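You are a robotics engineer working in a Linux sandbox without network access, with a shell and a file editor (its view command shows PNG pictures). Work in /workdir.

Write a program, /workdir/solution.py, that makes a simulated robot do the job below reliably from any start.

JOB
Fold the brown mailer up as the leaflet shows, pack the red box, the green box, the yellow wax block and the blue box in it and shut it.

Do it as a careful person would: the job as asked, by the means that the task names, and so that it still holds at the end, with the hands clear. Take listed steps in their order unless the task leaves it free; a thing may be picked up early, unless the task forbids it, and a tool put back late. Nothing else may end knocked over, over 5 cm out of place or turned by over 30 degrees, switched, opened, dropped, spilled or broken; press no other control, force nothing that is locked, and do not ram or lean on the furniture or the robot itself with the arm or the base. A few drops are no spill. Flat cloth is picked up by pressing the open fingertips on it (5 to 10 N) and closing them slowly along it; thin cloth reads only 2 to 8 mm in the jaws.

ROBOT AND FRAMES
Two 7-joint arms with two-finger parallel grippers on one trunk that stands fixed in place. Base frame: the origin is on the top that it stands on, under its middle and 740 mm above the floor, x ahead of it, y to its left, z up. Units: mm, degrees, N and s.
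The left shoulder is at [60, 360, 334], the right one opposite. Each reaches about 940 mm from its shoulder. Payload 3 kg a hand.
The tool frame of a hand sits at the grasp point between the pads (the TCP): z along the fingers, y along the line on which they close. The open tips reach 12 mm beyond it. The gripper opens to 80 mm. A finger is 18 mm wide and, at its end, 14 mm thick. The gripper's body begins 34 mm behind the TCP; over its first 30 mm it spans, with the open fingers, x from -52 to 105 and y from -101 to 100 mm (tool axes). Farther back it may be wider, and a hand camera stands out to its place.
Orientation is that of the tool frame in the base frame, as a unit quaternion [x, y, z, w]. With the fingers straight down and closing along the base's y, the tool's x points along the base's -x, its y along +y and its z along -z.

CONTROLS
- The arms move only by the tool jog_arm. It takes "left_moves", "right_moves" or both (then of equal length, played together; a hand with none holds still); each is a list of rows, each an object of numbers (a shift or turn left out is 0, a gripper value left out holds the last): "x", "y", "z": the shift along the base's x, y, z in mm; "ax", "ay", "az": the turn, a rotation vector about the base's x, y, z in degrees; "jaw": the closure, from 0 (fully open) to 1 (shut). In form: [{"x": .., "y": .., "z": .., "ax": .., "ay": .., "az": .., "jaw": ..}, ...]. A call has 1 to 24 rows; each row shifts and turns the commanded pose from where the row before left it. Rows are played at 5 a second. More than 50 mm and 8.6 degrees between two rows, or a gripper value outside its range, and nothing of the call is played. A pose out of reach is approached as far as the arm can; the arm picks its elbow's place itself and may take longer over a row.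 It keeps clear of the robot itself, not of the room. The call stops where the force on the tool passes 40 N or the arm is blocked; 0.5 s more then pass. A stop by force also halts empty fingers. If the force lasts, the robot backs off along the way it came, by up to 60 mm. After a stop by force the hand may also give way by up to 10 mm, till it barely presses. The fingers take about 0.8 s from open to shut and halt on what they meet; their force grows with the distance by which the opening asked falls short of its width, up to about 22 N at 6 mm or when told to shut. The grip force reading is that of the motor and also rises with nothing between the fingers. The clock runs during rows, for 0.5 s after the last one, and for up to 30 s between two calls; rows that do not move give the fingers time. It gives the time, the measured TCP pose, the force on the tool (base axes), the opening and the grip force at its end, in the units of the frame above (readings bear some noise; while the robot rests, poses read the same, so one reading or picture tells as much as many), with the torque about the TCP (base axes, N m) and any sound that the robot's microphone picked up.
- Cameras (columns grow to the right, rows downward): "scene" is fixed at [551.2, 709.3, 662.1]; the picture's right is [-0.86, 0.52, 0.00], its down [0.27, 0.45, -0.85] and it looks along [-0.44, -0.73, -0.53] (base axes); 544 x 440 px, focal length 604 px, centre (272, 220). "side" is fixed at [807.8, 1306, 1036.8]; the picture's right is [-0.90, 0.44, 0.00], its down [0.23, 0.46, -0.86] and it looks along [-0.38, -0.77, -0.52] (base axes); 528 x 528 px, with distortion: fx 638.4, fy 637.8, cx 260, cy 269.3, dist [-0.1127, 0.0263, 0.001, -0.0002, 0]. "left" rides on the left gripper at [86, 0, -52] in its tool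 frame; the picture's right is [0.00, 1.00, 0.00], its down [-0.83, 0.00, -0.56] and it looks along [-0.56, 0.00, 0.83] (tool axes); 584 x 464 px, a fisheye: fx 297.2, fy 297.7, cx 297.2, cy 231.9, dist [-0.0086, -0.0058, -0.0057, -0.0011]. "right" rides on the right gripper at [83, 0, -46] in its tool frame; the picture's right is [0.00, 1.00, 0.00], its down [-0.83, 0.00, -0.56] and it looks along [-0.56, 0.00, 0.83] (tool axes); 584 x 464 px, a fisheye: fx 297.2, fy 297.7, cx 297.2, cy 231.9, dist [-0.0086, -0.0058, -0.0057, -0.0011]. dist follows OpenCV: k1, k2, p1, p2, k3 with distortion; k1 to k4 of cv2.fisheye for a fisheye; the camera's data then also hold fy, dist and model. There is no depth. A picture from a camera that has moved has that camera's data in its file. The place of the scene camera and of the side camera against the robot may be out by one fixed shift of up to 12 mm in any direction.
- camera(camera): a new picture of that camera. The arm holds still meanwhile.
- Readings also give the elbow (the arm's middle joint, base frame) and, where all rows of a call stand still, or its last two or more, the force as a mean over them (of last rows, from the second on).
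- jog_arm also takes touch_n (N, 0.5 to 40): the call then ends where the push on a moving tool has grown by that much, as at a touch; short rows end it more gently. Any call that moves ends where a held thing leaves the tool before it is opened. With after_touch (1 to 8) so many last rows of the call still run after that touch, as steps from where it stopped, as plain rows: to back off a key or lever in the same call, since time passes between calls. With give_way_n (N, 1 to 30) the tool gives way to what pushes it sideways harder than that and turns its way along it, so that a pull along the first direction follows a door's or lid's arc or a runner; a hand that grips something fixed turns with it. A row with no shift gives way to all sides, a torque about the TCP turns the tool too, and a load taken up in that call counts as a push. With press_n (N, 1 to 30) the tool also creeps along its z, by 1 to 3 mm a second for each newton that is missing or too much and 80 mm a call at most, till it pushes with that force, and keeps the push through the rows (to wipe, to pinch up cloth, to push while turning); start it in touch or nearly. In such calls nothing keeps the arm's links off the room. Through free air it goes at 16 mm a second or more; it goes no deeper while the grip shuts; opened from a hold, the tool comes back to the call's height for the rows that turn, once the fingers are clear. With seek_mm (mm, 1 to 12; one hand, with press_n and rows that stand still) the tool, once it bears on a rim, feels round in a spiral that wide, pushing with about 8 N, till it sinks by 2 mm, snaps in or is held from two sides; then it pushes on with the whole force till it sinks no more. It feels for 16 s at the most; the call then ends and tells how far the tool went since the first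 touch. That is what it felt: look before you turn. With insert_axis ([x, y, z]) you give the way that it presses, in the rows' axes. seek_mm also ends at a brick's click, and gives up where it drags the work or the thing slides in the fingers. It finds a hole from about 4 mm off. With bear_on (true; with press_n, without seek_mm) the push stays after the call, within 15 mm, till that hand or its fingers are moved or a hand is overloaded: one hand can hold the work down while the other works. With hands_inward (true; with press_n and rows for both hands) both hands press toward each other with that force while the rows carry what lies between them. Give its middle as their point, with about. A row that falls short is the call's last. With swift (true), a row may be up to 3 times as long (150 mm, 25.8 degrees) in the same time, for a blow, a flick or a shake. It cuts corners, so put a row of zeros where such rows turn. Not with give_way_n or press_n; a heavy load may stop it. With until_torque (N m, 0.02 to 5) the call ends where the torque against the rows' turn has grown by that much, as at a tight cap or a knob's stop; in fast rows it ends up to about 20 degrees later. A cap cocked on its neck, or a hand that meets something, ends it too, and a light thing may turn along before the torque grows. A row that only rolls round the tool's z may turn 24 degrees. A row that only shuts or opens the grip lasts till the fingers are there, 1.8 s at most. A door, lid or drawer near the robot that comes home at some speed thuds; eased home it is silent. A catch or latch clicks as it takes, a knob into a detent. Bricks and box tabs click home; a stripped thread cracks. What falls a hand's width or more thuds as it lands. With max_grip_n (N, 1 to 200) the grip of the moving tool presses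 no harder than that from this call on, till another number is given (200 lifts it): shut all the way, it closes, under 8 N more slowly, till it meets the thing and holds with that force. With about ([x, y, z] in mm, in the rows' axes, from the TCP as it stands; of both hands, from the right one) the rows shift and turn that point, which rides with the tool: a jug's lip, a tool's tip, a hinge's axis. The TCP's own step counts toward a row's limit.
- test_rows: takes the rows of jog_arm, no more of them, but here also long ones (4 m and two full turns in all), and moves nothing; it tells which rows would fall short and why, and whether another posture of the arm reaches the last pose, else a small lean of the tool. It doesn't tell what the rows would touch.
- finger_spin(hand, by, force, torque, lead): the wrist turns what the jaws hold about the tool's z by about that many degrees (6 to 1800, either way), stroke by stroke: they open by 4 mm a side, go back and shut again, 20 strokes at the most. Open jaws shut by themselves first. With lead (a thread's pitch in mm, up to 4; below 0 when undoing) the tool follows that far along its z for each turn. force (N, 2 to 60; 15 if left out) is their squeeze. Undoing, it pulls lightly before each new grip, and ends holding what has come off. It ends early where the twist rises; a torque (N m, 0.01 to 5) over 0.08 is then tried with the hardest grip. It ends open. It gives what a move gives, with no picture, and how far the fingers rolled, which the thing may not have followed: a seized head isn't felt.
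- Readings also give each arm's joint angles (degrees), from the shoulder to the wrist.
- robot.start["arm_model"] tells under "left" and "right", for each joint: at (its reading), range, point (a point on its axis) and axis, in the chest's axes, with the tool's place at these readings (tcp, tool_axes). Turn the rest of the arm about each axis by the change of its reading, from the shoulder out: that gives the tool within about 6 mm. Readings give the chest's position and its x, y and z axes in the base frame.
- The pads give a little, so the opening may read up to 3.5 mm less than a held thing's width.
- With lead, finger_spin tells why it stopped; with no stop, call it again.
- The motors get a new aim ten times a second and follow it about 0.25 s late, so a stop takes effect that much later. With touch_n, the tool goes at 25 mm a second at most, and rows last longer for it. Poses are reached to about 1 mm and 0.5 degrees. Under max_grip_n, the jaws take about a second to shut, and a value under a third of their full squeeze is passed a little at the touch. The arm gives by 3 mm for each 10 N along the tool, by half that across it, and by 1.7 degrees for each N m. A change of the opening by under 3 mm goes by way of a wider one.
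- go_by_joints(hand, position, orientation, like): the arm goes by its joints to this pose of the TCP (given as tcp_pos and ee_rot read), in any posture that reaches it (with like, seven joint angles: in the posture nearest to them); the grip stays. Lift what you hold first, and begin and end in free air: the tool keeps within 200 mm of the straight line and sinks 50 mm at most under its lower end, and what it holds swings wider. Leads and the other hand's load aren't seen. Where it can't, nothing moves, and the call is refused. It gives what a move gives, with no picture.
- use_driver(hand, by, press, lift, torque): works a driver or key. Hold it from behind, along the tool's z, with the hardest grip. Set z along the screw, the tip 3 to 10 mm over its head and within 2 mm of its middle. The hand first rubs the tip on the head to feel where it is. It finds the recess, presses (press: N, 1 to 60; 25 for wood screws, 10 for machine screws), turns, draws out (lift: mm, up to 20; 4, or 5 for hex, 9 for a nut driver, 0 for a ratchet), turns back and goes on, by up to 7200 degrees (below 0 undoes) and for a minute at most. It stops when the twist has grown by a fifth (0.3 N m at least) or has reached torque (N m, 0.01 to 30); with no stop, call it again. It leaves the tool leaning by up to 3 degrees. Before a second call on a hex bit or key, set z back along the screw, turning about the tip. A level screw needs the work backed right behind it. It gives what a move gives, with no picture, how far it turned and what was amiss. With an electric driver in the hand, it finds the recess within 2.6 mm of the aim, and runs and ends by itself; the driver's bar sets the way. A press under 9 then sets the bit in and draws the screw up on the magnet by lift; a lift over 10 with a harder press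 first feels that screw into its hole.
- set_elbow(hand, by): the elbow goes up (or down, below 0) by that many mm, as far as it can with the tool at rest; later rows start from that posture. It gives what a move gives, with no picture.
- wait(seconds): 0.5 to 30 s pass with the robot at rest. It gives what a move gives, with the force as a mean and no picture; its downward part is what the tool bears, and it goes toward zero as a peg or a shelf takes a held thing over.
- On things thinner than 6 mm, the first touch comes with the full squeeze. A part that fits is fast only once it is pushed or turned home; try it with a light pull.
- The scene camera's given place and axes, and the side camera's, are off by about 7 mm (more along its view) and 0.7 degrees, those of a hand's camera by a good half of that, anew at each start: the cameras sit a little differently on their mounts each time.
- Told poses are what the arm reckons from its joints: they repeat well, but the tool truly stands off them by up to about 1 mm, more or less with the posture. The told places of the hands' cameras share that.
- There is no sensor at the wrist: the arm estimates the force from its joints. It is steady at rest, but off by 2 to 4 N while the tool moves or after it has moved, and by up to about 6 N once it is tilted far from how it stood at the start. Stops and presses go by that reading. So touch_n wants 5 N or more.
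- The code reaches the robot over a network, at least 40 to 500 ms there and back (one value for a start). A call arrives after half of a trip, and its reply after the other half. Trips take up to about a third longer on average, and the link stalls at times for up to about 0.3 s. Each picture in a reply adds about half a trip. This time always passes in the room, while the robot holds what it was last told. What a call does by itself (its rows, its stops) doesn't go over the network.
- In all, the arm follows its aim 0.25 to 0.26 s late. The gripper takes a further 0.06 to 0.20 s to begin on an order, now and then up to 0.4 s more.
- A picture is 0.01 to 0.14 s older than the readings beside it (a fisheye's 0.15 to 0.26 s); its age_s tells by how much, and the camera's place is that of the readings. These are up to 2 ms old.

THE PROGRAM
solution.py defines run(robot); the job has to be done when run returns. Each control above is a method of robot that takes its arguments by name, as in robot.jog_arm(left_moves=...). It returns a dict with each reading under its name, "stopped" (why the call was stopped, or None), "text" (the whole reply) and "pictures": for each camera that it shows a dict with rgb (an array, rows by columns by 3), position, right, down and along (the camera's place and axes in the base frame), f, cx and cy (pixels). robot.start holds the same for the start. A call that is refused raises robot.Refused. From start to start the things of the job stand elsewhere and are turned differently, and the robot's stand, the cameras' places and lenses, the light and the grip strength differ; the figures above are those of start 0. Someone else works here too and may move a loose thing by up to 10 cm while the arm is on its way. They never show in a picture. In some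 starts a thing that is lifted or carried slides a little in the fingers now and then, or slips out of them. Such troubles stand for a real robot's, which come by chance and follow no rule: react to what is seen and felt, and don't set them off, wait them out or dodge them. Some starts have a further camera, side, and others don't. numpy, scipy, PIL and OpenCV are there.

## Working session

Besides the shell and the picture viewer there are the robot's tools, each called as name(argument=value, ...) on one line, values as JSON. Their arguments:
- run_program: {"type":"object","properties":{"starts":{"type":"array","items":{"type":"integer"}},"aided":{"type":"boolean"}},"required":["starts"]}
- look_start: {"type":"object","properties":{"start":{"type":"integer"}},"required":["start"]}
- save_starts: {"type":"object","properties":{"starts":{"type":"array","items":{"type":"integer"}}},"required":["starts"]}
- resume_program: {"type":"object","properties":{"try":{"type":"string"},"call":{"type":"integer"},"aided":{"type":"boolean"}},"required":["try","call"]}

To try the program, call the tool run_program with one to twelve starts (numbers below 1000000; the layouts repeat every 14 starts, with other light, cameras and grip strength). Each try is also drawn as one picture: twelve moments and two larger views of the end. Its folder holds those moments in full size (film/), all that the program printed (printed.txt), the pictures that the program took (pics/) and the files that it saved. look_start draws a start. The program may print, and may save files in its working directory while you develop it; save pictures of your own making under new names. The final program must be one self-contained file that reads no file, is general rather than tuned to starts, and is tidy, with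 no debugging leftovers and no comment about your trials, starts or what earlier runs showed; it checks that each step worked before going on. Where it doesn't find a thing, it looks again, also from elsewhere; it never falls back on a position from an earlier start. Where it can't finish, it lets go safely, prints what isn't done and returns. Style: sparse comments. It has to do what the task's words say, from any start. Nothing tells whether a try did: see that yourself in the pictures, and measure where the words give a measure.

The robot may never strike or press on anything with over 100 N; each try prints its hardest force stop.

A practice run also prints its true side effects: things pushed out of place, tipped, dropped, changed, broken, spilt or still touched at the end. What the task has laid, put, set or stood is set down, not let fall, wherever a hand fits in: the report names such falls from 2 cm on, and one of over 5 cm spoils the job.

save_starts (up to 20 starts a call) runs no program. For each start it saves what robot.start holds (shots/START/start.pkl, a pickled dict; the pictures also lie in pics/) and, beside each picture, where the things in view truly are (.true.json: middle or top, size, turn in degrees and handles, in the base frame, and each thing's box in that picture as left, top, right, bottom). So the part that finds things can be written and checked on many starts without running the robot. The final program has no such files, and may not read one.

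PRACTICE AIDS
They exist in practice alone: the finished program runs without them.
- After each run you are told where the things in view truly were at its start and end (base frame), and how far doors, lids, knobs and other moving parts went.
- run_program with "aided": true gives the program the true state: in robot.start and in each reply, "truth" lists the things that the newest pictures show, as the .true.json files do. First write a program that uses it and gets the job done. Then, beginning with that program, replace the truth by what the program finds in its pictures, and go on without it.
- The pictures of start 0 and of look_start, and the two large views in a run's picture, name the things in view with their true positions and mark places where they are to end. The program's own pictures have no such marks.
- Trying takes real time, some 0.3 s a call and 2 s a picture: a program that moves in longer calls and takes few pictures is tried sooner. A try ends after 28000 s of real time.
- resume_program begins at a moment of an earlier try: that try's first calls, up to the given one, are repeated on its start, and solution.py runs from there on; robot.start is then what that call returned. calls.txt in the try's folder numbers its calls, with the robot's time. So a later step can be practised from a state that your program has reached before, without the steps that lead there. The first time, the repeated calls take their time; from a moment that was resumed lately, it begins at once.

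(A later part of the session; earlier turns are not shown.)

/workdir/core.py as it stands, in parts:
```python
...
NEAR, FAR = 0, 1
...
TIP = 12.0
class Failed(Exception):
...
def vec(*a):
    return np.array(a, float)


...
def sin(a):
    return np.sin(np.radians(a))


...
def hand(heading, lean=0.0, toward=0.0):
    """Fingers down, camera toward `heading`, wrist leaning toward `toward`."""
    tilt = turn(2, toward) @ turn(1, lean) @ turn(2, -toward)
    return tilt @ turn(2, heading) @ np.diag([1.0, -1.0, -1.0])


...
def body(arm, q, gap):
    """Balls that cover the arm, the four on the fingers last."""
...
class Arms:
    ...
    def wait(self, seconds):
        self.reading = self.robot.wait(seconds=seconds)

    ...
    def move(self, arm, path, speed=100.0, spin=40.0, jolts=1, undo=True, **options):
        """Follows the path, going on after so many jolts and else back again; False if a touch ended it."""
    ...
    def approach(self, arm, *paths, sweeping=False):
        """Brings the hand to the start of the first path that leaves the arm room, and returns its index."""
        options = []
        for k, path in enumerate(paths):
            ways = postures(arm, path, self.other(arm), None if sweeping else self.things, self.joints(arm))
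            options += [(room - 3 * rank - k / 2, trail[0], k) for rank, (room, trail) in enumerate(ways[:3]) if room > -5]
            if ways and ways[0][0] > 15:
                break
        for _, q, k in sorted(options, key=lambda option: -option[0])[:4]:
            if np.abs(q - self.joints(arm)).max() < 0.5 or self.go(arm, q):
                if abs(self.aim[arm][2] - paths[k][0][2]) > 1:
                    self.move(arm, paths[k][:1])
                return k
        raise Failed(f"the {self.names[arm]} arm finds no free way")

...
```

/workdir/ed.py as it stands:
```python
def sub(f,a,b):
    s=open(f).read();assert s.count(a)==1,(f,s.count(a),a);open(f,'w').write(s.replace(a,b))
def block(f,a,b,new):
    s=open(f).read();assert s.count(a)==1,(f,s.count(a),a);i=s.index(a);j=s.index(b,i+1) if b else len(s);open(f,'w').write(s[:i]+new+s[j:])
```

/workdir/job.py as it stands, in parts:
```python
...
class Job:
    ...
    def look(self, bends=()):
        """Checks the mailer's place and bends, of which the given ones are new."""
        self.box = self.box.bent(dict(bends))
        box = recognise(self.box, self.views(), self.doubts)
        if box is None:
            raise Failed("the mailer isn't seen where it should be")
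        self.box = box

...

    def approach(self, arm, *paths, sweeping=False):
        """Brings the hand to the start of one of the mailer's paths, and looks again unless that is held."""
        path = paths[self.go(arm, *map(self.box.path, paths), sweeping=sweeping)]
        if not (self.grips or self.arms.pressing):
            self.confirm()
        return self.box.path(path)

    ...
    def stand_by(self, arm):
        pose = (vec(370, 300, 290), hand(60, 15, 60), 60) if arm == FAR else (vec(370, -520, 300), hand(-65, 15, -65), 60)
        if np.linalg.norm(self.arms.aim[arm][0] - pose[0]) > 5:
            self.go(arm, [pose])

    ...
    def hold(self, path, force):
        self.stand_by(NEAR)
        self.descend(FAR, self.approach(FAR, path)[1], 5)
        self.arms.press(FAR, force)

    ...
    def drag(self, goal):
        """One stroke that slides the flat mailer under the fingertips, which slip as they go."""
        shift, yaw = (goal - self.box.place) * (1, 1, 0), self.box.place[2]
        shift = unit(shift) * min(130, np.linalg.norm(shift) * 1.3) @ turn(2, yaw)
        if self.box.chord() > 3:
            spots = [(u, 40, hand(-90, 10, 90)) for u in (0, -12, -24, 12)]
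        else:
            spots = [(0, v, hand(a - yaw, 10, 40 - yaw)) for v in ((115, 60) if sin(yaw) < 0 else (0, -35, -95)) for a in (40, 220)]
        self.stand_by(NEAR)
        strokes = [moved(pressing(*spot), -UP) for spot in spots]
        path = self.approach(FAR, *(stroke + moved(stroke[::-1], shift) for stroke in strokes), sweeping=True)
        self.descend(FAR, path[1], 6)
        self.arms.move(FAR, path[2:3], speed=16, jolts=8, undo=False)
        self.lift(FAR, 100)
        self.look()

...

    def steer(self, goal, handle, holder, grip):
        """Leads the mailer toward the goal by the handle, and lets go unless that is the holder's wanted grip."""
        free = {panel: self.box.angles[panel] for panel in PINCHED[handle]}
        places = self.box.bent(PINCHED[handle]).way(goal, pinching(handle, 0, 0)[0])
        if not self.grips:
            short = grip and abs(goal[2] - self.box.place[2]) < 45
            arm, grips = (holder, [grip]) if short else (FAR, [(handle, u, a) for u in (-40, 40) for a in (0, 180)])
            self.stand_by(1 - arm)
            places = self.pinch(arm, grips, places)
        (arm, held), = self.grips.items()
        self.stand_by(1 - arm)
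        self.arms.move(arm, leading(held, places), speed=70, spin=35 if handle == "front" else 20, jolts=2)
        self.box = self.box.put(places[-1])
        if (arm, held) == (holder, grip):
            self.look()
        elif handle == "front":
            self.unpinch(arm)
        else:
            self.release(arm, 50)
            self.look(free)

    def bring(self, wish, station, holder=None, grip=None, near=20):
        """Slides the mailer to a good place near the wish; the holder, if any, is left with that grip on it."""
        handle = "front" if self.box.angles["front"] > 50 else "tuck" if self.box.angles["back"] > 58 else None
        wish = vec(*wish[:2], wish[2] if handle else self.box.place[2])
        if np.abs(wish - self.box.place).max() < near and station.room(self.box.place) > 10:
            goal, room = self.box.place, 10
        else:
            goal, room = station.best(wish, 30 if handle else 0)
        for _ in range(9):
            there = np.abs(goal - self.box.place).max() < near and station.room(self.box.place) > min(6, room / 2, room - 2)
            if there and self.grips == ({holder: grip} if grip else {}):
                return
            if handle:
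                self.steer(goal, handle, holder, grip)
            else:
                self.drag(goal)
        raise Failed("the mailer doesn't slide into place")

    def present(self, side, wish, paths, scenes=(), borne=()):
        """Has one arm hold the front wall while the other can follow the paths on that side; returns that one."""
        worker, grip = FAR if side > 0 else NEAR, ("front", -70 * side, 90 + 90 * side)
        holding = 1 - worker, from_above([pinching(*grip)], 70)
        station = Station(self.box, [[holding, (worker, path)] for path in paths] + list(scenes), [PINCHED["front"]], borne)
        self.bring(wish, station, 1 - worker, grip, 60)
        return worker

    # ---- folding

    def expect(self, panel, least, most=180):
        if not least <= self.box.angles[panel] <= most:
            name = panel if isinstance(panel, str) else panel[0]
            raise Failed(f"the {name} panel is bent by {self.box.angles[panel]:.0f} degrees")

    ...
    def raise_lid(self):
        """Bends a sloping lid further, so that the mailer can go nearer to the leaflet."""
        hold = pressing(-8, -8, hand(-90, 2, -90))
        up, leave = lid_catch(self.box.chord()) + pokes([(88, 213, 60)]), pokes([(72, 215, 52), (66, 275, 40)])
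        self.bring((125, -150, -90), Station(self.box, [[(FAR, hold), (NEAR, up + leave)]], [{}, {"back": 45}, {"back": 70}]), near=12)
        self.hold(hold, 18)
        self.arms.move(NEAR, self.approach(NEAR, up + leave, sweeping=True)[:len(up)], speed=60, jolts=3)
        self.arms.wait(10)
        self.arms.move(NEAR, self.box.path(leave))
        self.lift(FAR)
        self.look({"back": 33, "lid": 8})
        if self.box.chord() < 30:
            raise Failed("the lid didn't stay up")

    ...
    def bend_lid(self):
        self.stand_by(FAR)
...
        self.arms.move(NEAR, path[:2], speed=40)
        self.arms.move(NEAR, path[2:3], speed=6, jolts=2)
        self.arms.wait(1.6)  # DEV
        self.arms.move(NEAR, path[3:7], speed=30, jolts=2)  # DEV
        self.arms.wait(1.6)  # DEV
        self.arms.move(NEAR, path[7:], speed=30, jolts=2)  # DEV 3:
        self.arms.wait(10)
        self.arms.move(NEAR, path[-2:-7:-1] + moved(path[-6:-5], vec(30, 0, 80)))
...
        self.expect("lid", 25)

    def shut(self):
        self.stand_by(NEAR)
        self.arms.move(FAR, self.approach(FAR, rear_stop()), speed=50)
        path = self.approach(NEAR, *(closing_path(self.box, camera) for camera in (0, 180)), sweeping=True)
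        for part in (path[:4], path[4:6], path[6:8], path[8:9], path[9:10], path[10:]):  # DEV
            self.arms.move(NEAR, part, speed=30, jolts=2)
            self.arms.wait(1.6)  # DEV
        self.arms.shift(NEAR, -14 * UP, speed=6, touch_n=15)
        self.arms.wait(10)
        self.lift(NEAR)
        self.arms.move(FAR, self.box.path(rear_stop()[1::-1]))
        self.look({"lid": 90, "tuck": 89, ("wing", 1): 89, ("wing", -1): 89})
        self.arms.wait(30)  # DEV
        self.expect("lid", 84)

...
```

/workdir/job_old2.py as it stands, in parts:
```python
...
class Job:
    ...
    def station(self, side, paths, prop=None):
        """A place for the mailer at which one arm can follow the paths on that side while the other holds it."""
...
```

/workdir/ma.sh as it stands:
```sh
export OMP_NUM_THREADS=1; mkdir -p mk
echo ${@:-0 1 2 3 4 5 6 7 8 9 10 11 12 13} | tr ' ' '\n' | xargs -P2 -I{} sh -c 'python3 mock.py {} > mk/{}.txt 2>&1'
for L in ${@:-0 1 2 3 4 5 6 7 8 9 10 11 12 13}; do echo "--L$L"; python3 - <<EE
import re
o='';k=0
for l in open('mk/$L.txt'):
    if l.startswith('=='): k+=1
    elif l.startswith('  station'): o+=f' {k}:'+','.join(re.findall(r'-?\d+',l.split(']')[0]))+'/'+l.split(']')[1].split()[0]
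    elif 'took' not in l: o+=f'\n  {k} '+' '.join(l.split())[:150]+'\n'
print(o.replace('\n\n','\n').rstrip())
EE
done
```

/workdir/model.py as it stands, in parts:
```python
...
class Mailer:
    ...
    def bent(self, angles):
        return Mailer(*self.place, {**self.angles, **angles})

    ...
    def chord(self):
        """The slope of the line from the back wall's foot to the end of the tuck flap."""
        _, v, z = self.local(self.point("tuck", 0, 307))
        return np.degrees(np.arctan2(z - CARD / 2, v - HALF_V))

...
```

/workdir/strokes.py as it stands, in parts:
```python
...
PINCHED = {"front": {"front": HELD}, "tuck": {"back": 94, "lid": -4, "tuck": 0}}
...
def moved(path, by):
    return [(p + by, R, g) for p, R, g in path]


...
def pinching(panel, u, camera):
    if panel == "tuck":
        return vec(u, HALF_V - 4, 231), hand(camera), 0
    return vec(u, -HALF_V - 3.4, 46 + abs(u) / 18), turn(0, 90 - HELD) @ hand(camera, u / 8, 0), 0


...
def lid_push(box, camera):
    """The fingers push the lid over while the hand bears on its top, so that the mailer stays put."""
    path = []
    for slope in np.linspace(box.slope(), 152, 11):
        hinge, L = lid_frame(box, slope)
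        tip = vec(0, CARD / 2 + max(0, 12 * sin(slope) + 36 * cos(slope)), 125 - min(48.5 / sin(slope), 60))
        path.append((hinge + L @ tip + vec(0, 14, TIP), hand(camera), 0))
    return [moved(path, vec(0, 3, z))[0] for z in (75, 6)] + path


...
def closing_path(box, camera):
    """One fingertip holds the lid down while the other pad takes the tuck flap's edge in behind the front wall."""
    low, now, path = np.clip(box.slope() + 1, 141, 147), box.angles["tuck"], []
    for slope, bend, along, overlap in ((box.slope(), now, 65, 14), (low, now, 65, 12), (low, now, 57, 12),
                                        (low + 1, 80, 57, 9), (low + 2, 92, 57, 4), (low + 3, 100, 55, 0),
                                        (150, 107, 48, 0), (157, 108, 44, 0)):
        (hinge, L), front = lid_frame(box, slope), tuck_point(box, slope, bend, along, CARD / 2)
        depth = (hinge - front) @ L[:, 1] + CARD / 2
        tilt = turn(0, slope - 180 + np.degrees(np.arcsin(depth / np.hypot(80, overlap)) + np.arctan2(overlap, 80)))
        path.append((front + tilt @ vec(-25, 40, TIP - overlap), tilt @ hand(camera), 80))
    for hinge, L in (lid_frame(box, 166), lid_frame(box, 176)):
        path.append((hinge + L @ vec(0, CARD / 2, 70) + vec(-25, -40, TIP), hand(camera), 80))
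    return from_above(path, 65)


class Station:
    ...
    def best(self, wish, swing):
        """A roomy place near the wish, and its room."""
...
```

```bash
cd /workdir
python3 - <<'E'
from ed import *
import re
sub('strokes.py','np.linspace(box.slope(), 152, 11)','np.linspace(box.slope(), 143, 10)')
block('strokes.py','    """One fingertip holds the lid down','        (hinge, L), front =','''    """One fingertip holds the lid down while the other one leads the tuck flap in behind the front wall.

    A lid that hangs low would give way under the flap's face, so then the pad takes the flap's edge.
    """
    low, now, path = np.clip(box.slope() + 1, 142, 147), box.angles["tuck"], []
    if box.slope() < 134:
        rows = [(box.slope(), now, 50, -7), (low, now, 50, -3), (low, 70, 50, 0), (low, 80, 50, 0), (low + 1, 92, 50, 0)]
    else:
        rows = [(box.slope(), now, 65, 9), (low, now, 65, 7), (low, now, 57, 7), (low, 80, 57, 7), (low + 1, 92, 57, 4)]
    for slope, bend, along, overlap in rows + [(low + 2, 101, 50, 0), (150, 108, 46, 0), (157, 108, 44, 0)]:
''')
sub('strokes.py','L @ vec(0, CARD / 2, 70) + vec(-25, -40, TIP)','L @ vec(0, CARD / 2, 58) + vec(-25, -40, TIP)')
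block('job.py','        self.arms.wait(1.6)  # DEV\n        self.arms.move(NEAR, path[3:7]','        self.arms.wait(10)','        self.arms.move(NEAR, path[3:], speed=30, jolts=2)\n')
sub('job.py','path[-2:-7:-1] + moved(path[-6:-5], vec(30, 0, 80))','path[-2:-6:-1] + moved(path[-5:-4], vec(30, 0, 80))')
sub('job.py','self.look({"lid": 40, ("wing", 1): 87, ("wing", -1): 87})','self.look({"lid": 33, ("wing", 1): 84, ("wing", -1): 84})')
sub('job.py','self.expect("lid", 25)','self.expect("lid", 22)')
sub('job.py','for part in (path[:4], path[4:6], path[6:8], path[8:9], path[9:10], path[10:]):','for part in (path[:5], path[5:8], path[8:]):')
sub('job.py','        self.arms.wait(30)  # DEV\n','')

# drag spots
block('job.py','        if self.box.chord() > 3:\n            spots','        self.stand_by(NEAR)\n        strokes','''        chord = self.box.chord()
        if 3 < chord < 50:
            spots = [(u, 40, hand(-90, 10, 90)) for u in (0, -12, -24, 12)]
        else:
            along = (-45, -95) if chord > 3 else (115, 60) if sin(yaw) < 0 else (0, -35, -95)
            spots = [(0, v, hand(a - yaw, 10, 40 - yaw)) for v in along for a in (40, 220)]
            spots = [(-8, -45, hand(-90, 7, -90))] if chord > 3 and sin(yaw) < 0 else spots
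''')
sub('job.py','''        places = self.box.bent(PINCHED[handle]).way(goal, pinching(handle, 0, 0)[0])
''','''        lag = 6 * np.sign(goal[2] - self.box.place[2]) * (handle == "tuck")
        places = self.box.bent(PINCHED[handle]).way(goal + (0, 0, lag), pinching(handle, 0, 0)[0])
''')
block('job.py','    def bring','    def present','''    def bring(self, wish, station, holder=None, grip=None, near=20):
        """Slides the mailer to a good place near the wish; the holder, if any, is left with that grip on it."""
        upright = self.box.angles["front"] > 50
        if not upright and self.box.angles["back"] > 58 and abs(wish[2] - self.box.place[2]) > 25:
            self.swing_round(station.best(vec(*wish), 12)[0])
        wish = vec(*wish[:2], wish[2] if upright else self.box.place[2])
        if np.abs(wish - self.box.place).max() < near and station.room(self.box.place) > 10:
            goal, room = self.box.place, 10
        else:
            goal, room = station.best(wish, 30 if upright else 0)
        for _ in range(9):
            there = np.abs(goal - self.box.place).max() < near and station.room(self.box.place) > min(6, room / 2, room - 2)
            if there and self.grips == ({holder: grip} if grip else {}):
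                return
            if upright:
                self.steer(goal, "front", holder, grip)
            else:
                self.drag(goal)
        raise Failed("the mailer doesn't slide into place")

    def swing_round(self, goal):
        """Turns the mailer by its tuck flap, which is too springy to place it exactly."""
        for _ in range(6):
            if abs(goal[2] - self.box.place[2]) > 4:
                self.steer(goal, "tuck")

''')
sub('job.py','def steer(self, goal, handle, holder, grip):','def steer(self, goal, handle, holder=None, grip=None):')
sub('core.py','''            options += [(room - 3 * rank - k / 2, trail[0], k) for rank, (room, trail) in enumerate(ways[:3]) if room > -5]
''','''            ways = [(room, trail) for room, trail in ways if room > -5 and not self.touches(arm, trail[0], path[0][2])]
            options += [(room - 3 * rank - k / 2, trail[0], k) for rank, (room, trail) in enumerate(ways[:3])]
''')
sub('core.py','''    def approach(self, arm, *paths''','''    def touches(self, arm, q, gap):
        c, r, link = body(arm, q[None], gap)
        return self.things is not None and (self.things.query(c[0, link >= 3])[0] - r[link >= 3]).min() < -3

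    def approach(self, arm, *paths''')
E
timeout 550 ./ma.sh 4 12 1 6
```

```text
--L4
 2:66,-110,-96/7.5 2:125,-128,-96/12.0 2:179,-155,-96/12.0 3:199,-131,96/7.7
  3 MOCK tight 109 F -1 34 [ 126.4 -110.9 231. ] [ 87. -4. -5. 140. -0. 44. 65.] {'other': -1}
  3 way [([199.0, -131.0, 90.0], 3)]
  3 Stopped: the left arm finds no free way. Not done: raising the front wall, folding a pair of ears in, raising a side wall, rolling a side wall in, tur
  3 298.5 124
--L12
 2:70,-140,-88/11.1 2:125,-150,-88/12.0 2:182,-155,-88/10.4 3:240,-165,90/7.7
  3 way [([230.0, -139.0, 67.0], 2), ([245.0, -164.0, 77.0], 3), ([240.0, -165.0, 96.0], 5)]
  3 way [([238.0, -148.0, 67.0], 2), ([247.0, -166.0, 77.0], 4), ([240.0, -165.0, 96.0], 5)]
  3 way [([240.0, -165.0, 96.0], 5)]
  3 way [([240.0, -165.0, 96.0], 5)]
 3:233,-165,96/7.7 4:265,-180,100/9.2 5:280,-180,94/12.0 6:250,-53,96/4.7
  6 plan N 0 [ 246.4 -217.5 107.1] 5
 7:260,-105,112/12.0 9:265,-105,88/12.0 10:223,-60,-86/6.8 15:223,-60,-86/6.8 16:223,-60,-86/6.8 17:223,-60,-86/6.8
  19 plan F 0 [304.4 15.9 58. ] 7
  19 The mailer is folded, packed and shut.
  19 1032.6 476
--L1
 2:119,-170,-99/5.5
  2 plan F 0 [ 158. -170.8 14.1] 6
  2 plan N 0 [ 295.8 -198.7 216.1] 5
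  2 MOCK tight 30 N 2 23 [ 442.3 -221.1 10.9] [ 20. 23. -1. 151. -5. 6. 30.] {'leaf': 2}
  2 MOCK tight 31 N 3 23 [ 442.3 -221.1 11.3] [ 20. 23. -1. 151. -5. 6. 30.] {'leaf': 3}
  2 MOCK tight 32 N 3 22 [ 435.7 -220.1 11.3] [ 21. 23. -1. 152. -5. 6. 30.] {'leaf': 3}
 2:170,-172,-99/11.7 2:201,-170,-99/10.6 3:240,-165,90/7.7
  3 way [([240.0, -165.0, 96.0], 3)]
  3 way [([240.0, -165.0, 96.0], 3)]
  3 way [([240.0, -165.0, 84.0], 2)]
  3 way [([240.0, -165.0, 96.0], 3)]
  3 way [([240.0, -165.0, 84.0], 2)]
  3 way [([240.0, -165.0, 96.0], 3)]
 3:240,-165,96/7.7 4:295,-213,88/9.9 6:280,-53,90/7.1 7:260,-105,112/12.0 9:265,-105,88/12.0 10:238,-45,-86/7.4 15:238,-45,-86/7.4 16:238,-45,-86/7.4 17:238,-45,-86/7.4
  19 The mailer is folded, packed and shut.
  19 1002.3 460
--L6
 2:241,-165,100/12.0 3:225,-130,222/12.0 4:280,-183,82/12.0
  4 plan F 0 [328.6 -28.4 112. ] -1
  4 MOCK tight 81 F -5 33 [321.6 -77.3 42. ] [ 59. 26. 0. 134. -1. 20. -128.] {'other': -5}
  4 MOCK tight 83 F -3 31 [328.5 -28.4 112. ] [ 55. 11. 0. 143. -0. 26. -133.] {'other': -3}
 6:295,-45,126/12.0 7:260,-105,112/12.0 9:265,-105,88/12.0 10:238,-45,-86/7.4 15:238,-45,-86/7.4 16:238,-45,-86/7.4 17:238,-45,-86/7.4
  19 The mailer is folded, packed and shut.
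  19 809.2 368
```

```bash
cd /workdir; ls; wc -l core.py model.py sight.py strokes.py job.py dev.py mock.py lg.py
```

```text
__pycache__
a.txt
b.txt
calls.py
cam.py
col.py
core.py
core_old2.py
dev.py
dev_old2.py
ed.py
hr.py
job.py
job_old1.py
job_old2.py
kin.py
lg.py
lib.py
log.pkl
m.sh
ma.sh
mk
mock.py
model.py
mont.py
n.sh
opt.py
pics
runs
s_all.py
s_dev.py
s_end.py
s_fold.py
shots
sight.py
solution.py
st.py
start0
strokes.py
t.py
v
vis.py
   461 core.py
   116 model.py
   346 sight.py
   306 strokes.py
   581 job.py
   122 dev.py
   113 mock.py
    18 lg.py
  2063 total
```

```bash
cd /workdir; cat job.py
```

```text
from strokes import *


# ---------------------------------------------------------------- the job

class Job:
    def __init__(self, robot):
        self.arms, self.box, self.goods = Arms(robot), None, {}
        self.mounts, self.grips, self.doubts = [np.zeros(6), np.zeros(6)], {}, []

    # ---- looking

    def views(self, *arms):
        self.arms.wait(0.5)
        parts = self.arms.balls(NEAR), self.arms.balls(FAR), (TRUNK_BALLS[:, :3], TRUNK_BALLS[:, 3])
        balls = [np.concatenate(part) for part in zip(*parts)]
        return [View(self.arms.picture(arm), self.mounts[arm], balls) for arm in arms or (NEAR, FAR)]

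    def look(self, bends=()):
        """Checks the mailer's place and bends, of which the given ones are new."""
        self.box = self.box.bent(dict(bends))
        box = recognise(self.box, self.views(), self.doubts)
        if box is None:
            raise Failed("the mailer isn't seen where it should be")
        self.box = box

    def overview(self, x):
        for arm in (NEAR, FAR):
            self.go(arm, [(vec(x, 190 if arm == FAR else -190, 400), hand(0), 80)])
        return self.views()

    def survey(self):
        """Finds the mailer and what bounds the work, and sets the hand cameras true on the flat blank."""
        self.arms.together([[(vec(*p[:2], 410), R, g), (vec(420, y, 410), R, g)]
                            for (p, R, g), y in zip(self.arms.aim, (-220, 220))], speed=200)
        for x in (340, 340, 280, 280):
            views = self.overview(x)
            self.box = recognise(Mailer(130, -160, 90), views, reach=140, swing=180)
            if self.box:
                break
            self.arms.mirror()
        else:
            raise Failed("the mailer isn't found")
        facing_leaflet = survey_leaflet(views)
        for arm, headings in ((NEAR, (0, 60, 180)), (FAR, (0, 90, 180))):
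            self.stand_by(1 - arm)
            for a in headings:
                self.go(arm, *([(vec(*p) + 50 * heading(a), hand(a), 80)]
                               for p in ((170, -130, 220), (200, -90, 240), (230, -60, 260), (260, -60, 320))))
                views += self.views(arm)
        self.box = refine(self.box, views, (5, 4, 3, 3, 2, 2, 1.5, 1, 1), 0.1, self.mounts)
        if support(self.box, views)[1] < 0.6:
            self.mounts = [np.zeros(6), np.zeros(6)]
            raise Failed("the pictures of the mailer don't agree")
        self.box.place[2] = wrap(self.box.place[2])
        if not facing_leaflet:
            survey_edge(views[2:])
        self.note_goods(views[:2])
        survey_board(views[FAR], self.goods)

    def note_goods(self, views, names=GOODS):
        for name in names:
            self.goods[name] = max((find_good(view, name) for view in views), key=lambda option: option[0])[1]

    def find_mailer(self):
        """Looks for the mailer afresh, from above."""
        for x in (340, 280, 400):
            box = recognise(self.box, self.overview(x), self.doubts, 126, 45)
            if box:
                self.box = box
                for arm in (NEAR, FAR):
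                    self.stand_by(arm)
                return
        raise Failed("the mailer isn't found")

    # ---- moving about

    def go(self, arm, *paths, sweeping=False):
        self.arms.things = cKDTree(self.box.cloud()) if self.box else None
        return self.arms.approach(arm, *paths, sweeping=sweeping)

    def approach(self, arm, *paths, sweeping=False):
        """Brings the hand to the start of one of the mailer's paths, and looks again unless that is held."""
        path = paths[self.go(arm, *map(self.box.path, paths), sweeping=sweeping)]
        if not (self.grips or self.arms.pressing):
            self.confirm()
        return self.box.path(path)

    def confirm(self):
        was = self.box.place
        self.look()
        if np.linalg.norm((self.box.place - was) * (1, 1, 2)) > 15:
            raise Failed("the mailer has moved")

    def stand_by(self, arm):
        pose = (vec(370, 300, 290), hand(60, 15, 60), 60) if arm == FAR else (vec(370, -520, 300), hand(-65, 15, -65), 60)
        if np.linalg.norm(self.arms.aim[arm][0] - pose[0]) > 5:
            self.go(arm, [pose])

    def descend(self, arm, pose, slow):
        self.arms.move(arm, [raised(pose, slow + 6), raised(pose, slow)], speed=150)
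        self.arms.move(arm, [pose], speed=7, jolts=2)

    def hold(self, path, force):
        self.stand_by(NEAR)
        self.descend(FAR, self.approach(FAR, path)[1], 5)
        self.arms.press(FAR, force)

    def lift(self, arm, by=120):
        self.arms.move(arm, [raised(self.arms.aim[arm], by)], speed=150, undo=False)
        if self.arms.pressing.pop(arm, None):
            self.arms.aim[arm] = (*self.arms.pose(arm), self.arms.aim[arm][2])

    def release(self, arm, by):
        self.arms.shift(arm, 0 * UP, max(60, self.arms.aim[arm][2]), max_grip_n=200)
        self.grips.pop(arm, None)
        self.lift(arm, by)

    def withdraw(self):
        """Opens both hands and takes them up, the higher one first."""
        for arm in sorted((NEAR, FAR), key=lambda arm: -self.arms.aim[arm][0][2]):
            try:
                self.release(arm, np.clip(340 - self.arms.aim[arm][0][2], 0, 110))
            except Failed as why:
                print(f"While withdrawing, {why}.")

    # ---- moving the mailer

    def drag(self, goal):
        """One stroke that slides the flat mailer under the fingertips, which slip as they go."""
        shift, yaw = (goal - self.box.place) * (1, 1, 0), self.box.place[2]
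        shift = unit(shift) * min(130, np.linalg.norm(shift) * 1.3) @ turn(2, yaw)
        chord = self.box.chord()
        if 3 < chord < 50:
            spots = [(u, 40, hand(-90, 10, 90)) for u in (0, -12, -24, 12)]
        else:
            along = (-45, -95) if chord > 3 else (115, 60) if sin(yaw) < 0 else (0, -35, -95)
            spots = [(0, v, hand(a - yaw, 10, 40 - yaw)) for v in along for a in (40, 220)]
            spots = [(-8, -45, hand(-90, 7, -90))] if chord > 3 and sin(yaw) < 0 else spots
        self.stand_by(NEAR)
        strokes = [moved(pressing(*spot), -UP) for spot in spots]
        path = self.approach(FAR, *(stroke + moved(stroke[::-1], shift) for stroke in strokes), sweeping=True)
        self.descend(FAR, path[1], 6)
        self.arms.move(FAR, path[2:3], speed=16, jolts=8, undo=False)
        self.lift(FAR, 100)
        self.look()

    def pinch(self, arm, grips, places):
        """Pinches the front wall or the tuck flap, which sets it upright; returns the places that it can be led to."""
        panel = grips[0][0]

        def taking(grip):
            p, R, _ = pinching(*grip)
            edge = self.box.local(self.box.point(panel, p[0], -112 if panel == "front" else 300))
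            return self.box.path([(edge + 60 * UP, R, 60), (edge, R, 60), (p, R, 30), (p, R, 0), (p, R, 0)])

        options = [(grip, part) for part in (places, places[:len(places) * 3 // 5 + 1]) for grip in grips]
        paths = [taking(grip) + leading(grip, part) for grip, part in options]
        grip, part = options[self.go(arm, *(path + [raised(path[-1], 90 if panel == "front" else 50)] for path in paths), sweeping=True)]
        self.confirm()
        self.arms.move(arm, taking(grip))
        if not 0.3 < self.arms.gap(arm) < 8:
            raise Failed("the mailer wasn't gripped")
        self.grips[arm], self.box = grip, self.box.bent(PINCHED[panel])
        return part

    def unpinch(self, arm):
        """Lets go of the front wall, which is rocked off a pad that it clings to."""
        p, R, _ = self.arms.aim[arm]
        for _ in range(3):
            self.arms.move(arm, [(p, R, 60)])
            self.look()
            if abs(self.box.local(p)[1] + HALF_V + CARD) < 20:
                break
            self.arms.move(arm, [(p, R @ turn(0, a), 26) for a in (0, 25, -25, 0)])
        self.release(arm, 90)

    def steer(self, goal, handle, holder=None, grip=None):
        """Leads the mailer toward the goal by the handle, and lets go unless that is the holder's wanted grip."""
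        free = {panel: self.box.angles[panel] for panel in PINCHED[handle]}
        lag = 6 * np.sign(goal[2] - self.box.place[2]) * (handle == "tuck")
        places = self.box.bent(PINCHED[handle]).way(goal + (0, 0, lag), pinching(handle, 0, 0)[0])
        if not self.grips:
            short = grip and abs(goal[2] - self.box.place[2]) < 45
            arm, grips = (holder, [grip]) if short else (FAR, [(handle, u, a) for u in (-40, 40) for a in (0, 180)])
            self.stand_by(1 - arm)
            places = self.pinch(arm, grips, places)
        (arm, held), = self.grips.items()
        self.stand_by(1 - arm)
        self.arms.move(arm, leading(held, places), speed=70, spin=35 if handle == "front" else 20, jolts=2)
        self.box = self.box.put(places[-1])
        if (arm, held) == (holder, grip):
            self.look()
        elif handle == "front":
            self.unpinch(arm)
        else:
            self.release(arm, 50)
            self.look(free)

    def bring(self, wish, station, holder=None, grip=None, near=20):
        """Slides the mailer to a good place near the wish; the holder, if any, is left with that grip on it."""
        upright = self.box.angles["front"] > 50
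        if not upright and self.box.angles["back"] > 58 and abs(wish[2] - self.box.place[2]) > 25:
            self.swing_round(station.best(vec(*wish), 12)[0])
        wish = vec(*wish[:2], wish[2] if upright else self.box.place[2])
        if np.abs(wish - self.box.place).max() < near and station.room(self.box.place) > 10:
            goal, room = self.box.place, 10
        else:
            goal, room = station.best(wish, 30 if upright else 0)
        for _ in range(9):
            there = np.abs(goal - self.box.place).max() < near and station.room(self.box.place) > min(6, room / 2, room - 2)
            if there and self.grips == ({holder: grip} if grip else {}):
                return
            if upright:
                self.steer(goal, "front", holder, grip)
            else:
                self.drag(goal)
        raise Failed("the mailer doesn't slide into place")

    def swing_round(self, goal):
        """Turns the mailer by its tuck flap, which is too springy to place it exactly."""
        for _ in range(6):
            if abs(goal[2] - self.box.place[2]) > 4:
                self.steer(goal, "tuck")

    def present(self, side, wish, paths, scenes=(), borne=()):
        """Has one arm hold the front wall while the other can follow the paths on that side; returns that one."""
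        worker, grip = FAR if side > 0 else NEAR, ("front", -70 * side, 90 + 90 * side)
        holding = 1 - worker, from_above([pinching(*grip)], 70)
        station = Station(self.box, [[holding, (worker, path)] for path in paths] + list(scenes), [PINCHED["front"]], borne)
        self.bring(wish, station, 1 - worker, grip, 60)
        return worker

    # ---- folding

    def expect(self, panel, least, most=180):
        if not least <= self.box.angles[panel] <= most:
            name = panel if isinstance(panel, str) else panel[0]
            raise Failed(f"the {name} panel is bent by {self.box.angles[panel]:.0f} degrees")

    def crease(self, arm, path, seconds, flat=True):
        """Feels for the bench and a flap's edge, lifts the flap by that edge and lets it spring back."""
        above, beside, *path = self.box.path(path)
        out = unit((beside[0] - path[0][0]) * (1, 1, 0))
        self.arms.move(arm, [above])
        self.descend(arm, beside, 2)
        if flat:
            self.arms.move(arm, [raised(beside, -5)], speed=5, jolts=2)
            path = moved(path, UP * (self.arms.pose(arm)[0][2] + 0.4 - path[0][0][2]))
            self.arms.move(arm, moved(path[:1], 8 * out))
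        if self.arms.move(arm, moved(path[:1], 8 * out) + moved(path[:1], -8 * out), speed=7, jolts=2, touch_n=5):
            raise Failed("an edge of the mailer wasn't felt")
        path = moved(path, out * ((self.arms.pose(arm)[0] - path[0][0]) @ out))
        self.arms.move(arm, path[:2], speed=8, jolts=2)
        self.arms.move(arm, path[2:], speed=25, jolts=3)
        self.arms.wait(seconds)
        self.arms.move(arm, moved(path[-1:], 8 * out + 12 * UP) + moved(path[-1:], 40 * out + 15 * UP))

    def front_wall(self):
        overhangs = Bench.edge < 340
        hold = pressing(80, 10, hand(-90, 12, 90))
        lift = [] if overhangs else edge_lift(flap_path(FRONT - (16, 0, 0), -90, 62.5, FRONT_LIFT, 70), -90)
        rows = (FRONT_SCOOP if overhangs else FRONT_CATCH) + FRONT_PUSH
        push = from_above(flap_path(FRONT - (56, 0, 0), -90, 62.5, rows, 70), 70 if overhangs else 15)
        push += push[-2:-7:-1] + moved(push[-6:-5], vec(0, -25, 70))
        station = Station(self.box, [[(FAR, hold), (NEAR, lift + push)]], [{}, {"front": 90}, {"front": 145}],
                          overhanging=[(u, -108, 0) for u in (-100, -10) if overhangs])
        self.bring((Bench.edge - 62, -165, 90) if overhangs else (240, -165, 90), station, near=12)
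        self.hold(hold, 20)
        self.approach(NEAR, lift + push)
        for _ in range(3 if lift else 0):
            if self.box.angles["front"] < 15:
                self.crease(NEAR, lift, 2)
                self.look({"front": 22})
        self.expect("front", 15 if lift else -5)
        path = self.box.path(push)
        self.arms.move(NEAR, path[:2])
        self.arms.move(NEAR, path[2:-6], speed=35, jolts=3)
        self.arms.wait(15)
        self.arms.move(NEAR, path[-6:], speed=80)
        self.lift(FAR)
        self.look({"front": 87, ("front ear", 1): -10, ("front ear", -1): -10})
        self.expect("front", 78)

    def start_lid(self):
        """Lifts a lid that lies on the bench, so that it keeps a slope."""
        hold = pressing(-6, 37, hand(-90, 4, 90))
        lift = edge_lift(flap_path(BACK, 90, 243.5, LID_LIFT, 48), 90)
        self.bring((85, -155, -90), Station(self.box, [[(FAR, hold), (NEAR, lift)]], [{}, {"back": 20}, {"back": 50}]), near=12)
        self.hold(hold, 18)
        self.approach(NEAR, lift)
        self.crease(NEAR, lift, 10)
        self.lift(FAR)
        self.look({"back": 18, "lid": 7})
        if self.box.chord() < 12:
            raise Failed("the lid didn't come up")

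    def raise_lid(self):
        """Bends a sloping lid further, so that the mailer can go nearer to the leaflet."""
        hold = pressing(-8, -8, hand(-90, 2, -90))
        up, leave = lid_catch(self.box.chord()) + pokes([(88, 213, 60)]), pokes([(72, 215, 52), (66, 275, 40)])
        self.bring((125, -150, -90), Station(self.box, [[(FAR, hold), (NEAR, up + leave)]], [{}, {"back": 45}, {"back": 70}]), near=12)
        self.hold(hold, 18)
        self.arms.move(NEAR, self.approach(NEAR, up + leave, sweeping=True)[:len(up)], speed=60, jolts=3)
        self.arms.wait(10)
        self.arms.move(NEAR, self.box.path(leave))
        self.lift(FAR)
        self.look({"back": 33, "lid": 8})
        if self.box.chord() < 30:
            raise Failed("the lid didn't stay up")

    def back_wall(self):
        overhangs = Bench.edge < 340
        for least, stage in () if overhangs else ((12, self.start_lid), (30, self.raise_lid)):
            if self.box.chord() < least:
                stage()
        hold = pressing(-15, -40, hand(-90, 12, -90)) if overhangs else pressing(-8, -50, hand(-90, 7, -90))
        up, push, leave = back_paths(self.box, overhangs)
        station = Station(self.box, [[(FAR, hold), (NEAR, up + push + leave)]], [{}, {"back": 45}, {"back": 135, "lid": -30}],
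                          overhanging=[(u, 270, 0) for u in (-60, 10) if overhangs])
        self.bring((225, -130, 222) if overhangs else (190, -155, -90), station, near=12)
        self.hold(hold, 18)
        self.arms.move(NEAR, self.approach(NEAR, up + push + leave, sweeping=True)[:len(up)], speed=70, jolts=3)
        self.arms.wait(5)
        self.arms.move(NEAR, self.box.path(push), speed=45, jolts=3)
        self.arms.wait(15)
        self.arms.move(NEAR, self.box.path(leave))
        self.lift(FAR)
        self.look({"back": 75, "lid": -4, "tuck": -8})
        self.expect("back", 71)

    def ears(self, side):
        paths = {(end + " ear", side): ear_path(end, side, wall) for end, wall in (("front", HELD), ("back", self.box.angles["back"]))}
        arm = self.present(side, (280, -180, 94) if side > 0 else (250, -60, 108), paths.values())
        for ear, path in paths.items():
            if self.box.angles[ear] < 70:
                path = self.approach(arm, path)
                self.arms.move(arm, path[:-4], speed=60, jolts=2)
                self.arms.wait(5)
                self.arms.move(arm, path[-4:])
                self.look({ear: 83})
                self.expect(ear, 70)

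    def side_wall(self, side):
        path = side_lift(side)
        arm = self.present(side, (280, -180, 94) if side > 0 else (260, -105, 112), [path])
        self.approach(arm, path)
        heel = vec(-side * (HALF_U if self.box.angles["outer", -side] > 10 else 236), 0, 0)
        (p, R, g), tilt = pinching(*self.grips[1 - arm]), turn(1, -side * np.degrees(12 / (236 + abs(heel[0]))))
        level = self.arms.aim[1 - arm]
        self.arms.move(1 - arm, self.box.path([(heel + tilt @ (p - heel), tilt @ R, g)]))
        try:
            self.crease(arm, path, 6, flat=False)
        finally:
            self.arms.move(1 - arm, [level], speed=15)
        self.look({("outer", side): 48, ("rim", side): 6})
        self.expect(("outer", side), 36)

    def first_roll(self):
        roll, hook = from_above(roll_path(-1, ROLL_UP + ROLL_IN), 55), hook_path(self.box)
        self.present(-1, (260, -105, 112), [roll], [[(FAR, hook[:4]), (NEAR, roll)]], [(-HALF_U, 0, 0)])
        self.roll_up(NEAR, -1)
        self.unpinch(FAR)
        hook = self.approach(FAR, hook)
        self.arms.move(FAR, hook[:4], speed=60)
        self.look({"back": 85})
        self.roll_in(NEAR, -1)
        self.arms.move(FAR, hook[4:])
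        self.check_roll(-1)

    def second_roll(self):
        roll = from_above(roll_path(1, ROLL_UP + ROLL_IN), 55)
        self.bring((280, -90, 100), Station(self.box, [[(NEAR, backstop()), (FAR, roll)]], borne=[(HALF_U, 0, 0)]), near=60)
        self.stand_by(FAR)
        self.arms.move(NEAR, self.approach(NEAR, backstop()))
        self.roll_up(FAR, 1)
        self.arms.shift(NEAR, -15 * heading(self.box.place[2]))
        self.look()
        self.roll_in(FAR, 1)
        self.lift(NEAR)
        self.check_roll(1)

    def roll_up(self, arm, side):
        path = self.approach(arm, from_above(roll_path(side, ROLL_UP + ROLL_IN), 55))
        self.arms.move(arm, path[:len(ROLL_UP) + 1], speed=50, jolts=2)
        self.box = self.box.bent({(panel, side): bend for panel, bend in
                                  (("outer", 90), ("rim", 45), ("inner", 12), ("front ear", 90), ("back ear", 90))})

    def roll_in(self, arm, side):
        """Rolls the inner wall down, then pinches both walls and rocks them till the tabs click."""
        self.arms.heard = ""
        self.arms.move(arm, self.box.path(roll_path(side, ROLL_IN)), speed=25)
        self.arms.shift(arm, 0 * UP, 0)
        for lean in (1, -16, 1, -20, 1, -20):
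            R = self.box.path(sided([(UP, turn(0, 12) @ hand(-90, lean, 0), 0)], side))[0][1]
            self.arms.move(arm, [(self.arms.aim[arm][0], R, 0)], spin=12)
            if "click" in self.arms.heard:
                break
        self.release(arm, 70)

    def check_roll(self, side):
        self.look({("outer", side): 90, ("rim", side): 80, ("inner", side): 100})
        if "click" not in self.arms.heard:
            raise Failed("the tabs didn't click")

    # ---- packing

    def turn_round(self):
        box = self.box.bent({"lid": -3, "tuck": 0, ("wing", 1): 0, ("wing", -1): 0})
        scenes = [[(NEAR, packing(-43) + packing(47))]]
        scenes += [[(NEAR, stroke(box, 1)), (FAR, stroke(box, -1))] for stroke in (wing_twist, wing_squeeze)]
        scenes += [[(FAR, rear_stop())]]
        self.bring((238, -45, -86), Station(box, scenes, borne=[(0, 60, 0)]))
        self.stand_by(FAR)

    def hover(self, name):
        """Brings the open hand over the good and returns its path down, or None if that lies in the mailer."""
        grasps = [(camera, lean) for lean in (0, -10, 10, -20) for camera in (180, 0)]
        for vantage in ((170, 160), (170, 160), (260, 40), (260, -140), (120, 200), (260, 200)):
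            block = self.goods[name]
            if block is None:
                self.go(NEAR, *([(vec(*vantage, 300), hand(a), 80)] for a in (0, -45, 45)))
            else:
                grasp = grasps[self.go(NEAR, *(picking(block, *grasp) for grasp in grasps))]
            self.note_goods(self.views(NEAR), [name])
            now = self.goods[name]
            if now and self.inside(now):
                return None
            if block and now:
                now.yaw = block.yaw + wrap(now.yaw - block.yaw, 180)
                if np.linalg.norm(now.middle - block.middle) < 22 and abs(now.yaw - block.yaw) < 12:
                    return picking(now, *grasp)
        raise Failed(f"the {name} isn't found")

    def inside(self, block):
        u, v, z = self.box.local(block.middle)
        return abs(u) < 85 and abs(v) < 55 and z < 50

    def pack(self, name):
        self.go(FAR, [(vec(70, 735, 190), hand(270), 80)])
        pick = self.hover(name)
        if pick is None:
            return
        width, (first, last) = self.goods[name].size[1], SLOTS[name]
        self.arms.move(NEAR, pick + moved(pick[1:], 29 * pick[1][1][:, 2]), speed=120)
        self.arms.shift(NEAR, 0 * UP, 0, max_grip_n=15)
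        self.arms.shift(NEAR, -90 * pick[1][1][:, 2])
        self.check_held(name)
        path = self.approach(NEAR, packing(first))
        self.check_held(name)
        self.arms.move(NEAR, path, speed=70)
        self.arms.shift(NEAR, -14 * UP, speed=7, touch_n=6)
        self.arms.shift(NEAR, 2 * UP)
        self.arms.shift(NEAR, (last - first) * heading(self.box.place[2]), speed=25)
        self.arms.shift(NEAR, 0 * UP, width + 5, max_grip_n=200)
        self.lift(NEAR, 110)
        self.note_goods(self.views(NEAR), [name])
        if not (self.goods[name] and self.inside(self.goods[name])):
            raise Failed(f"the {name} isn't seen in the mailer")

    def check_held(self, name):
        if abs(self.arms.gap(NEAR) - self.goods[name].size[1]) > 6:
            self.goods[name] = None
            raise Failed(f"the {name} isn't in the hand")

    # ---- shutting

    def bend_wings(self):
        """Each hand twists its wing in turn, while the other one steadies the lid."""
        self.turn_round()
        paths = [self.approach(arm, wing_twist(self.box, side)) for arm, side in ((NEAR, 1), (FAR, -1))]
        self.arms.together([path[:4] for path in paths], speed=60)
        for arm, path in enumerate(paths):
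            self.arms.move(arm, path[4:-5])
            self.arms.wait(5)
            self.arms.move(arm, path[-5:-2])
        self.arms.together([path[-2:] for path in paths], speed=80)
        self.check_wings(53, 45)

    def check_wings(self, likely, least):
        self.look({("wing", 1): likely, ("wing", -1): likely})
        for side in (1, -1):
            self.expect(("wing", side), least)

    def bend_tuck(self):
        self.turn_round()
        if self.box.angles["tuck"] < 18:
            path = self.approach(NEAR, *(tuck_twist(self.box, camera) for camera in (0, 180)))
            self.arms.move(NEAR, path[:4], speed=60)
            self.arms.move(NEAR, path[4:8], speed=40, spin=25)
            self.arms.wait(3)
            self.arms.move(NEAR, path[8:], speed=80)
            self.look({"tuck": 27})
            self.expect("tuck", 18)
        path = self.approach(NEAR, *(tuck_push(self.box, camera) for camera in (0, 180)))
        self.arms.move(NEAR, path, speed=30)
        self.arms.wait(6)
        self.arms.move(NEAR, path[-2::-1], speed=60)
        self.look({"tuck": 60})
        self.expect("tuck", 50)

    def squeeze_wings(self):
        self.turn_round()
        paths = [self.approach(arm, wing_squeeze(self.box, side)) for arm, side in ((NEAR, 1), (FAR, -1))]
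        self.arms.together(paths, speed=25)
        self.arms.wait(5)
        self.arms.together([path[-2::-1] for path in paths], speed=60)
        self.check_wings(82, 72)

    def bend_lid(self):
        self.stand_by(FAR)
        path = self.approach(NEAR, *(lid_push(self.box, camera) for camera in (0, 180)), sweeping=True)
        self.arms.move(NEAR, path[:2], speed=40)
        self.arms.move(NEAR, path[2:3], speed=6, jolts=2)
        self.arms.move(NEAR, path[3:], speed=30, jolts=2)
        self.arms.wait(10)
        self.arms.move(NEAR, path[-2:-6:-1] + moved(path[-5:-4], vec(30, 0, 80)))
        self.look({"lid": 33, ("wing", 1): 84, ("wing", -1): 84})
        self.expect("lid", 22)

    def shut(self):
        self.stand_by(NEAR)
        self.arms.move(FAR, self.approach(FAR, rear_stop()), speed=50)
        path = self.approach(NEAR, *(closing_path(self.box, camera) for camera in (0, 180)), sweeping=True)
        for part in (path[:5], path[5:8], path[8:]):  # DEV
            self.arms.move(NEAR, part, speed=30, jolts=2)
            self.arms.wait(1.6)  # DEV
        self.arms.shift(NEAR, -14 * UP, speed=6, touch_n=15)
        self.arms.wait(10)
        self.lift(NEAR)
        self.arms.move(FAR, self.box.path(rear_stop()[1::-1]))
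        self.look({"lid": 90, "tuck": 89, ("wing", 1): 89, ("wing", -1): 89})
        self.expect("lid", 84)

    # ---- the whole

    def steps(self):
        """Each step's name, its action, and the panels that it bends."""
        lid, wings = ["back", "lid"], [("wing", 1), ("wing", -1)]
        walls = [("raising the front wall", self.front_wall, ["front"]), ("raising the back wall", self.back_wall, lid)]
        steps = walls if self.box is None or sin(self.box.place[2]) > 0 else walls[::-1]
        for s in (1, -1):
            steps += [("folding a pair of ears in", partial(self.ears, s), [("front ear", s), ("back ear", s)]),
                      ("raising a side wall", partial(self.side_wall, s), [("outer", s)])]
        steps += [("rolling a side wall in", roll, [("outer", s), ("rim", s), ("inner", s)])
                  for s, roll in ((-1, self.first_roll), (1, self.second_roll))]
        steps += [("turning the mailer for packing", self.turn_round, [])]
        steps += [(f"packing the {name}", partial(self.pack, name), []) for name in GOODS]
        return steps + [("bending the wings", self.bend_wings, wings), ("bending the tuck flap", self.bend_tuck, ["tuck"]),
                        ("folding the wings in", self.squeeze_wings, wings), ("bending the lid", self.bend_lid, ["lid"]),
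                        ("shutting the lid", self.shut, ["lid", "tuck"])]

    def achieve(self, name, action, doubts):
        self.doubts = doubts
        for tries_left in (3, 2, 1, 0):
            try:
                return action()
            except Failed as why:
                if not tries_left:
                    raise
                print(f"While {name}, {why}; trying again.")
                self.withdraw()
                if action != self.survey:
                    self.find_mailer()

    def work(self):
        steps = self.steps()
        try:
            self.achieve("surveying the bench", self.survey, [])
            steps = self.steps()
            while steps:
                self.achieve(*steps[0])
                del steps[0]
            print("The mailer is folded, packed and shut.")
        except (Failed, self.arms.robot.Refused) as why:
            print(f"Stopped: {why}. Not done: {', '.join(dict.fromkeys(step[0] for step in steps))}.")
        self.withdraw()


def run(robot):
    Job(robot).work()
```

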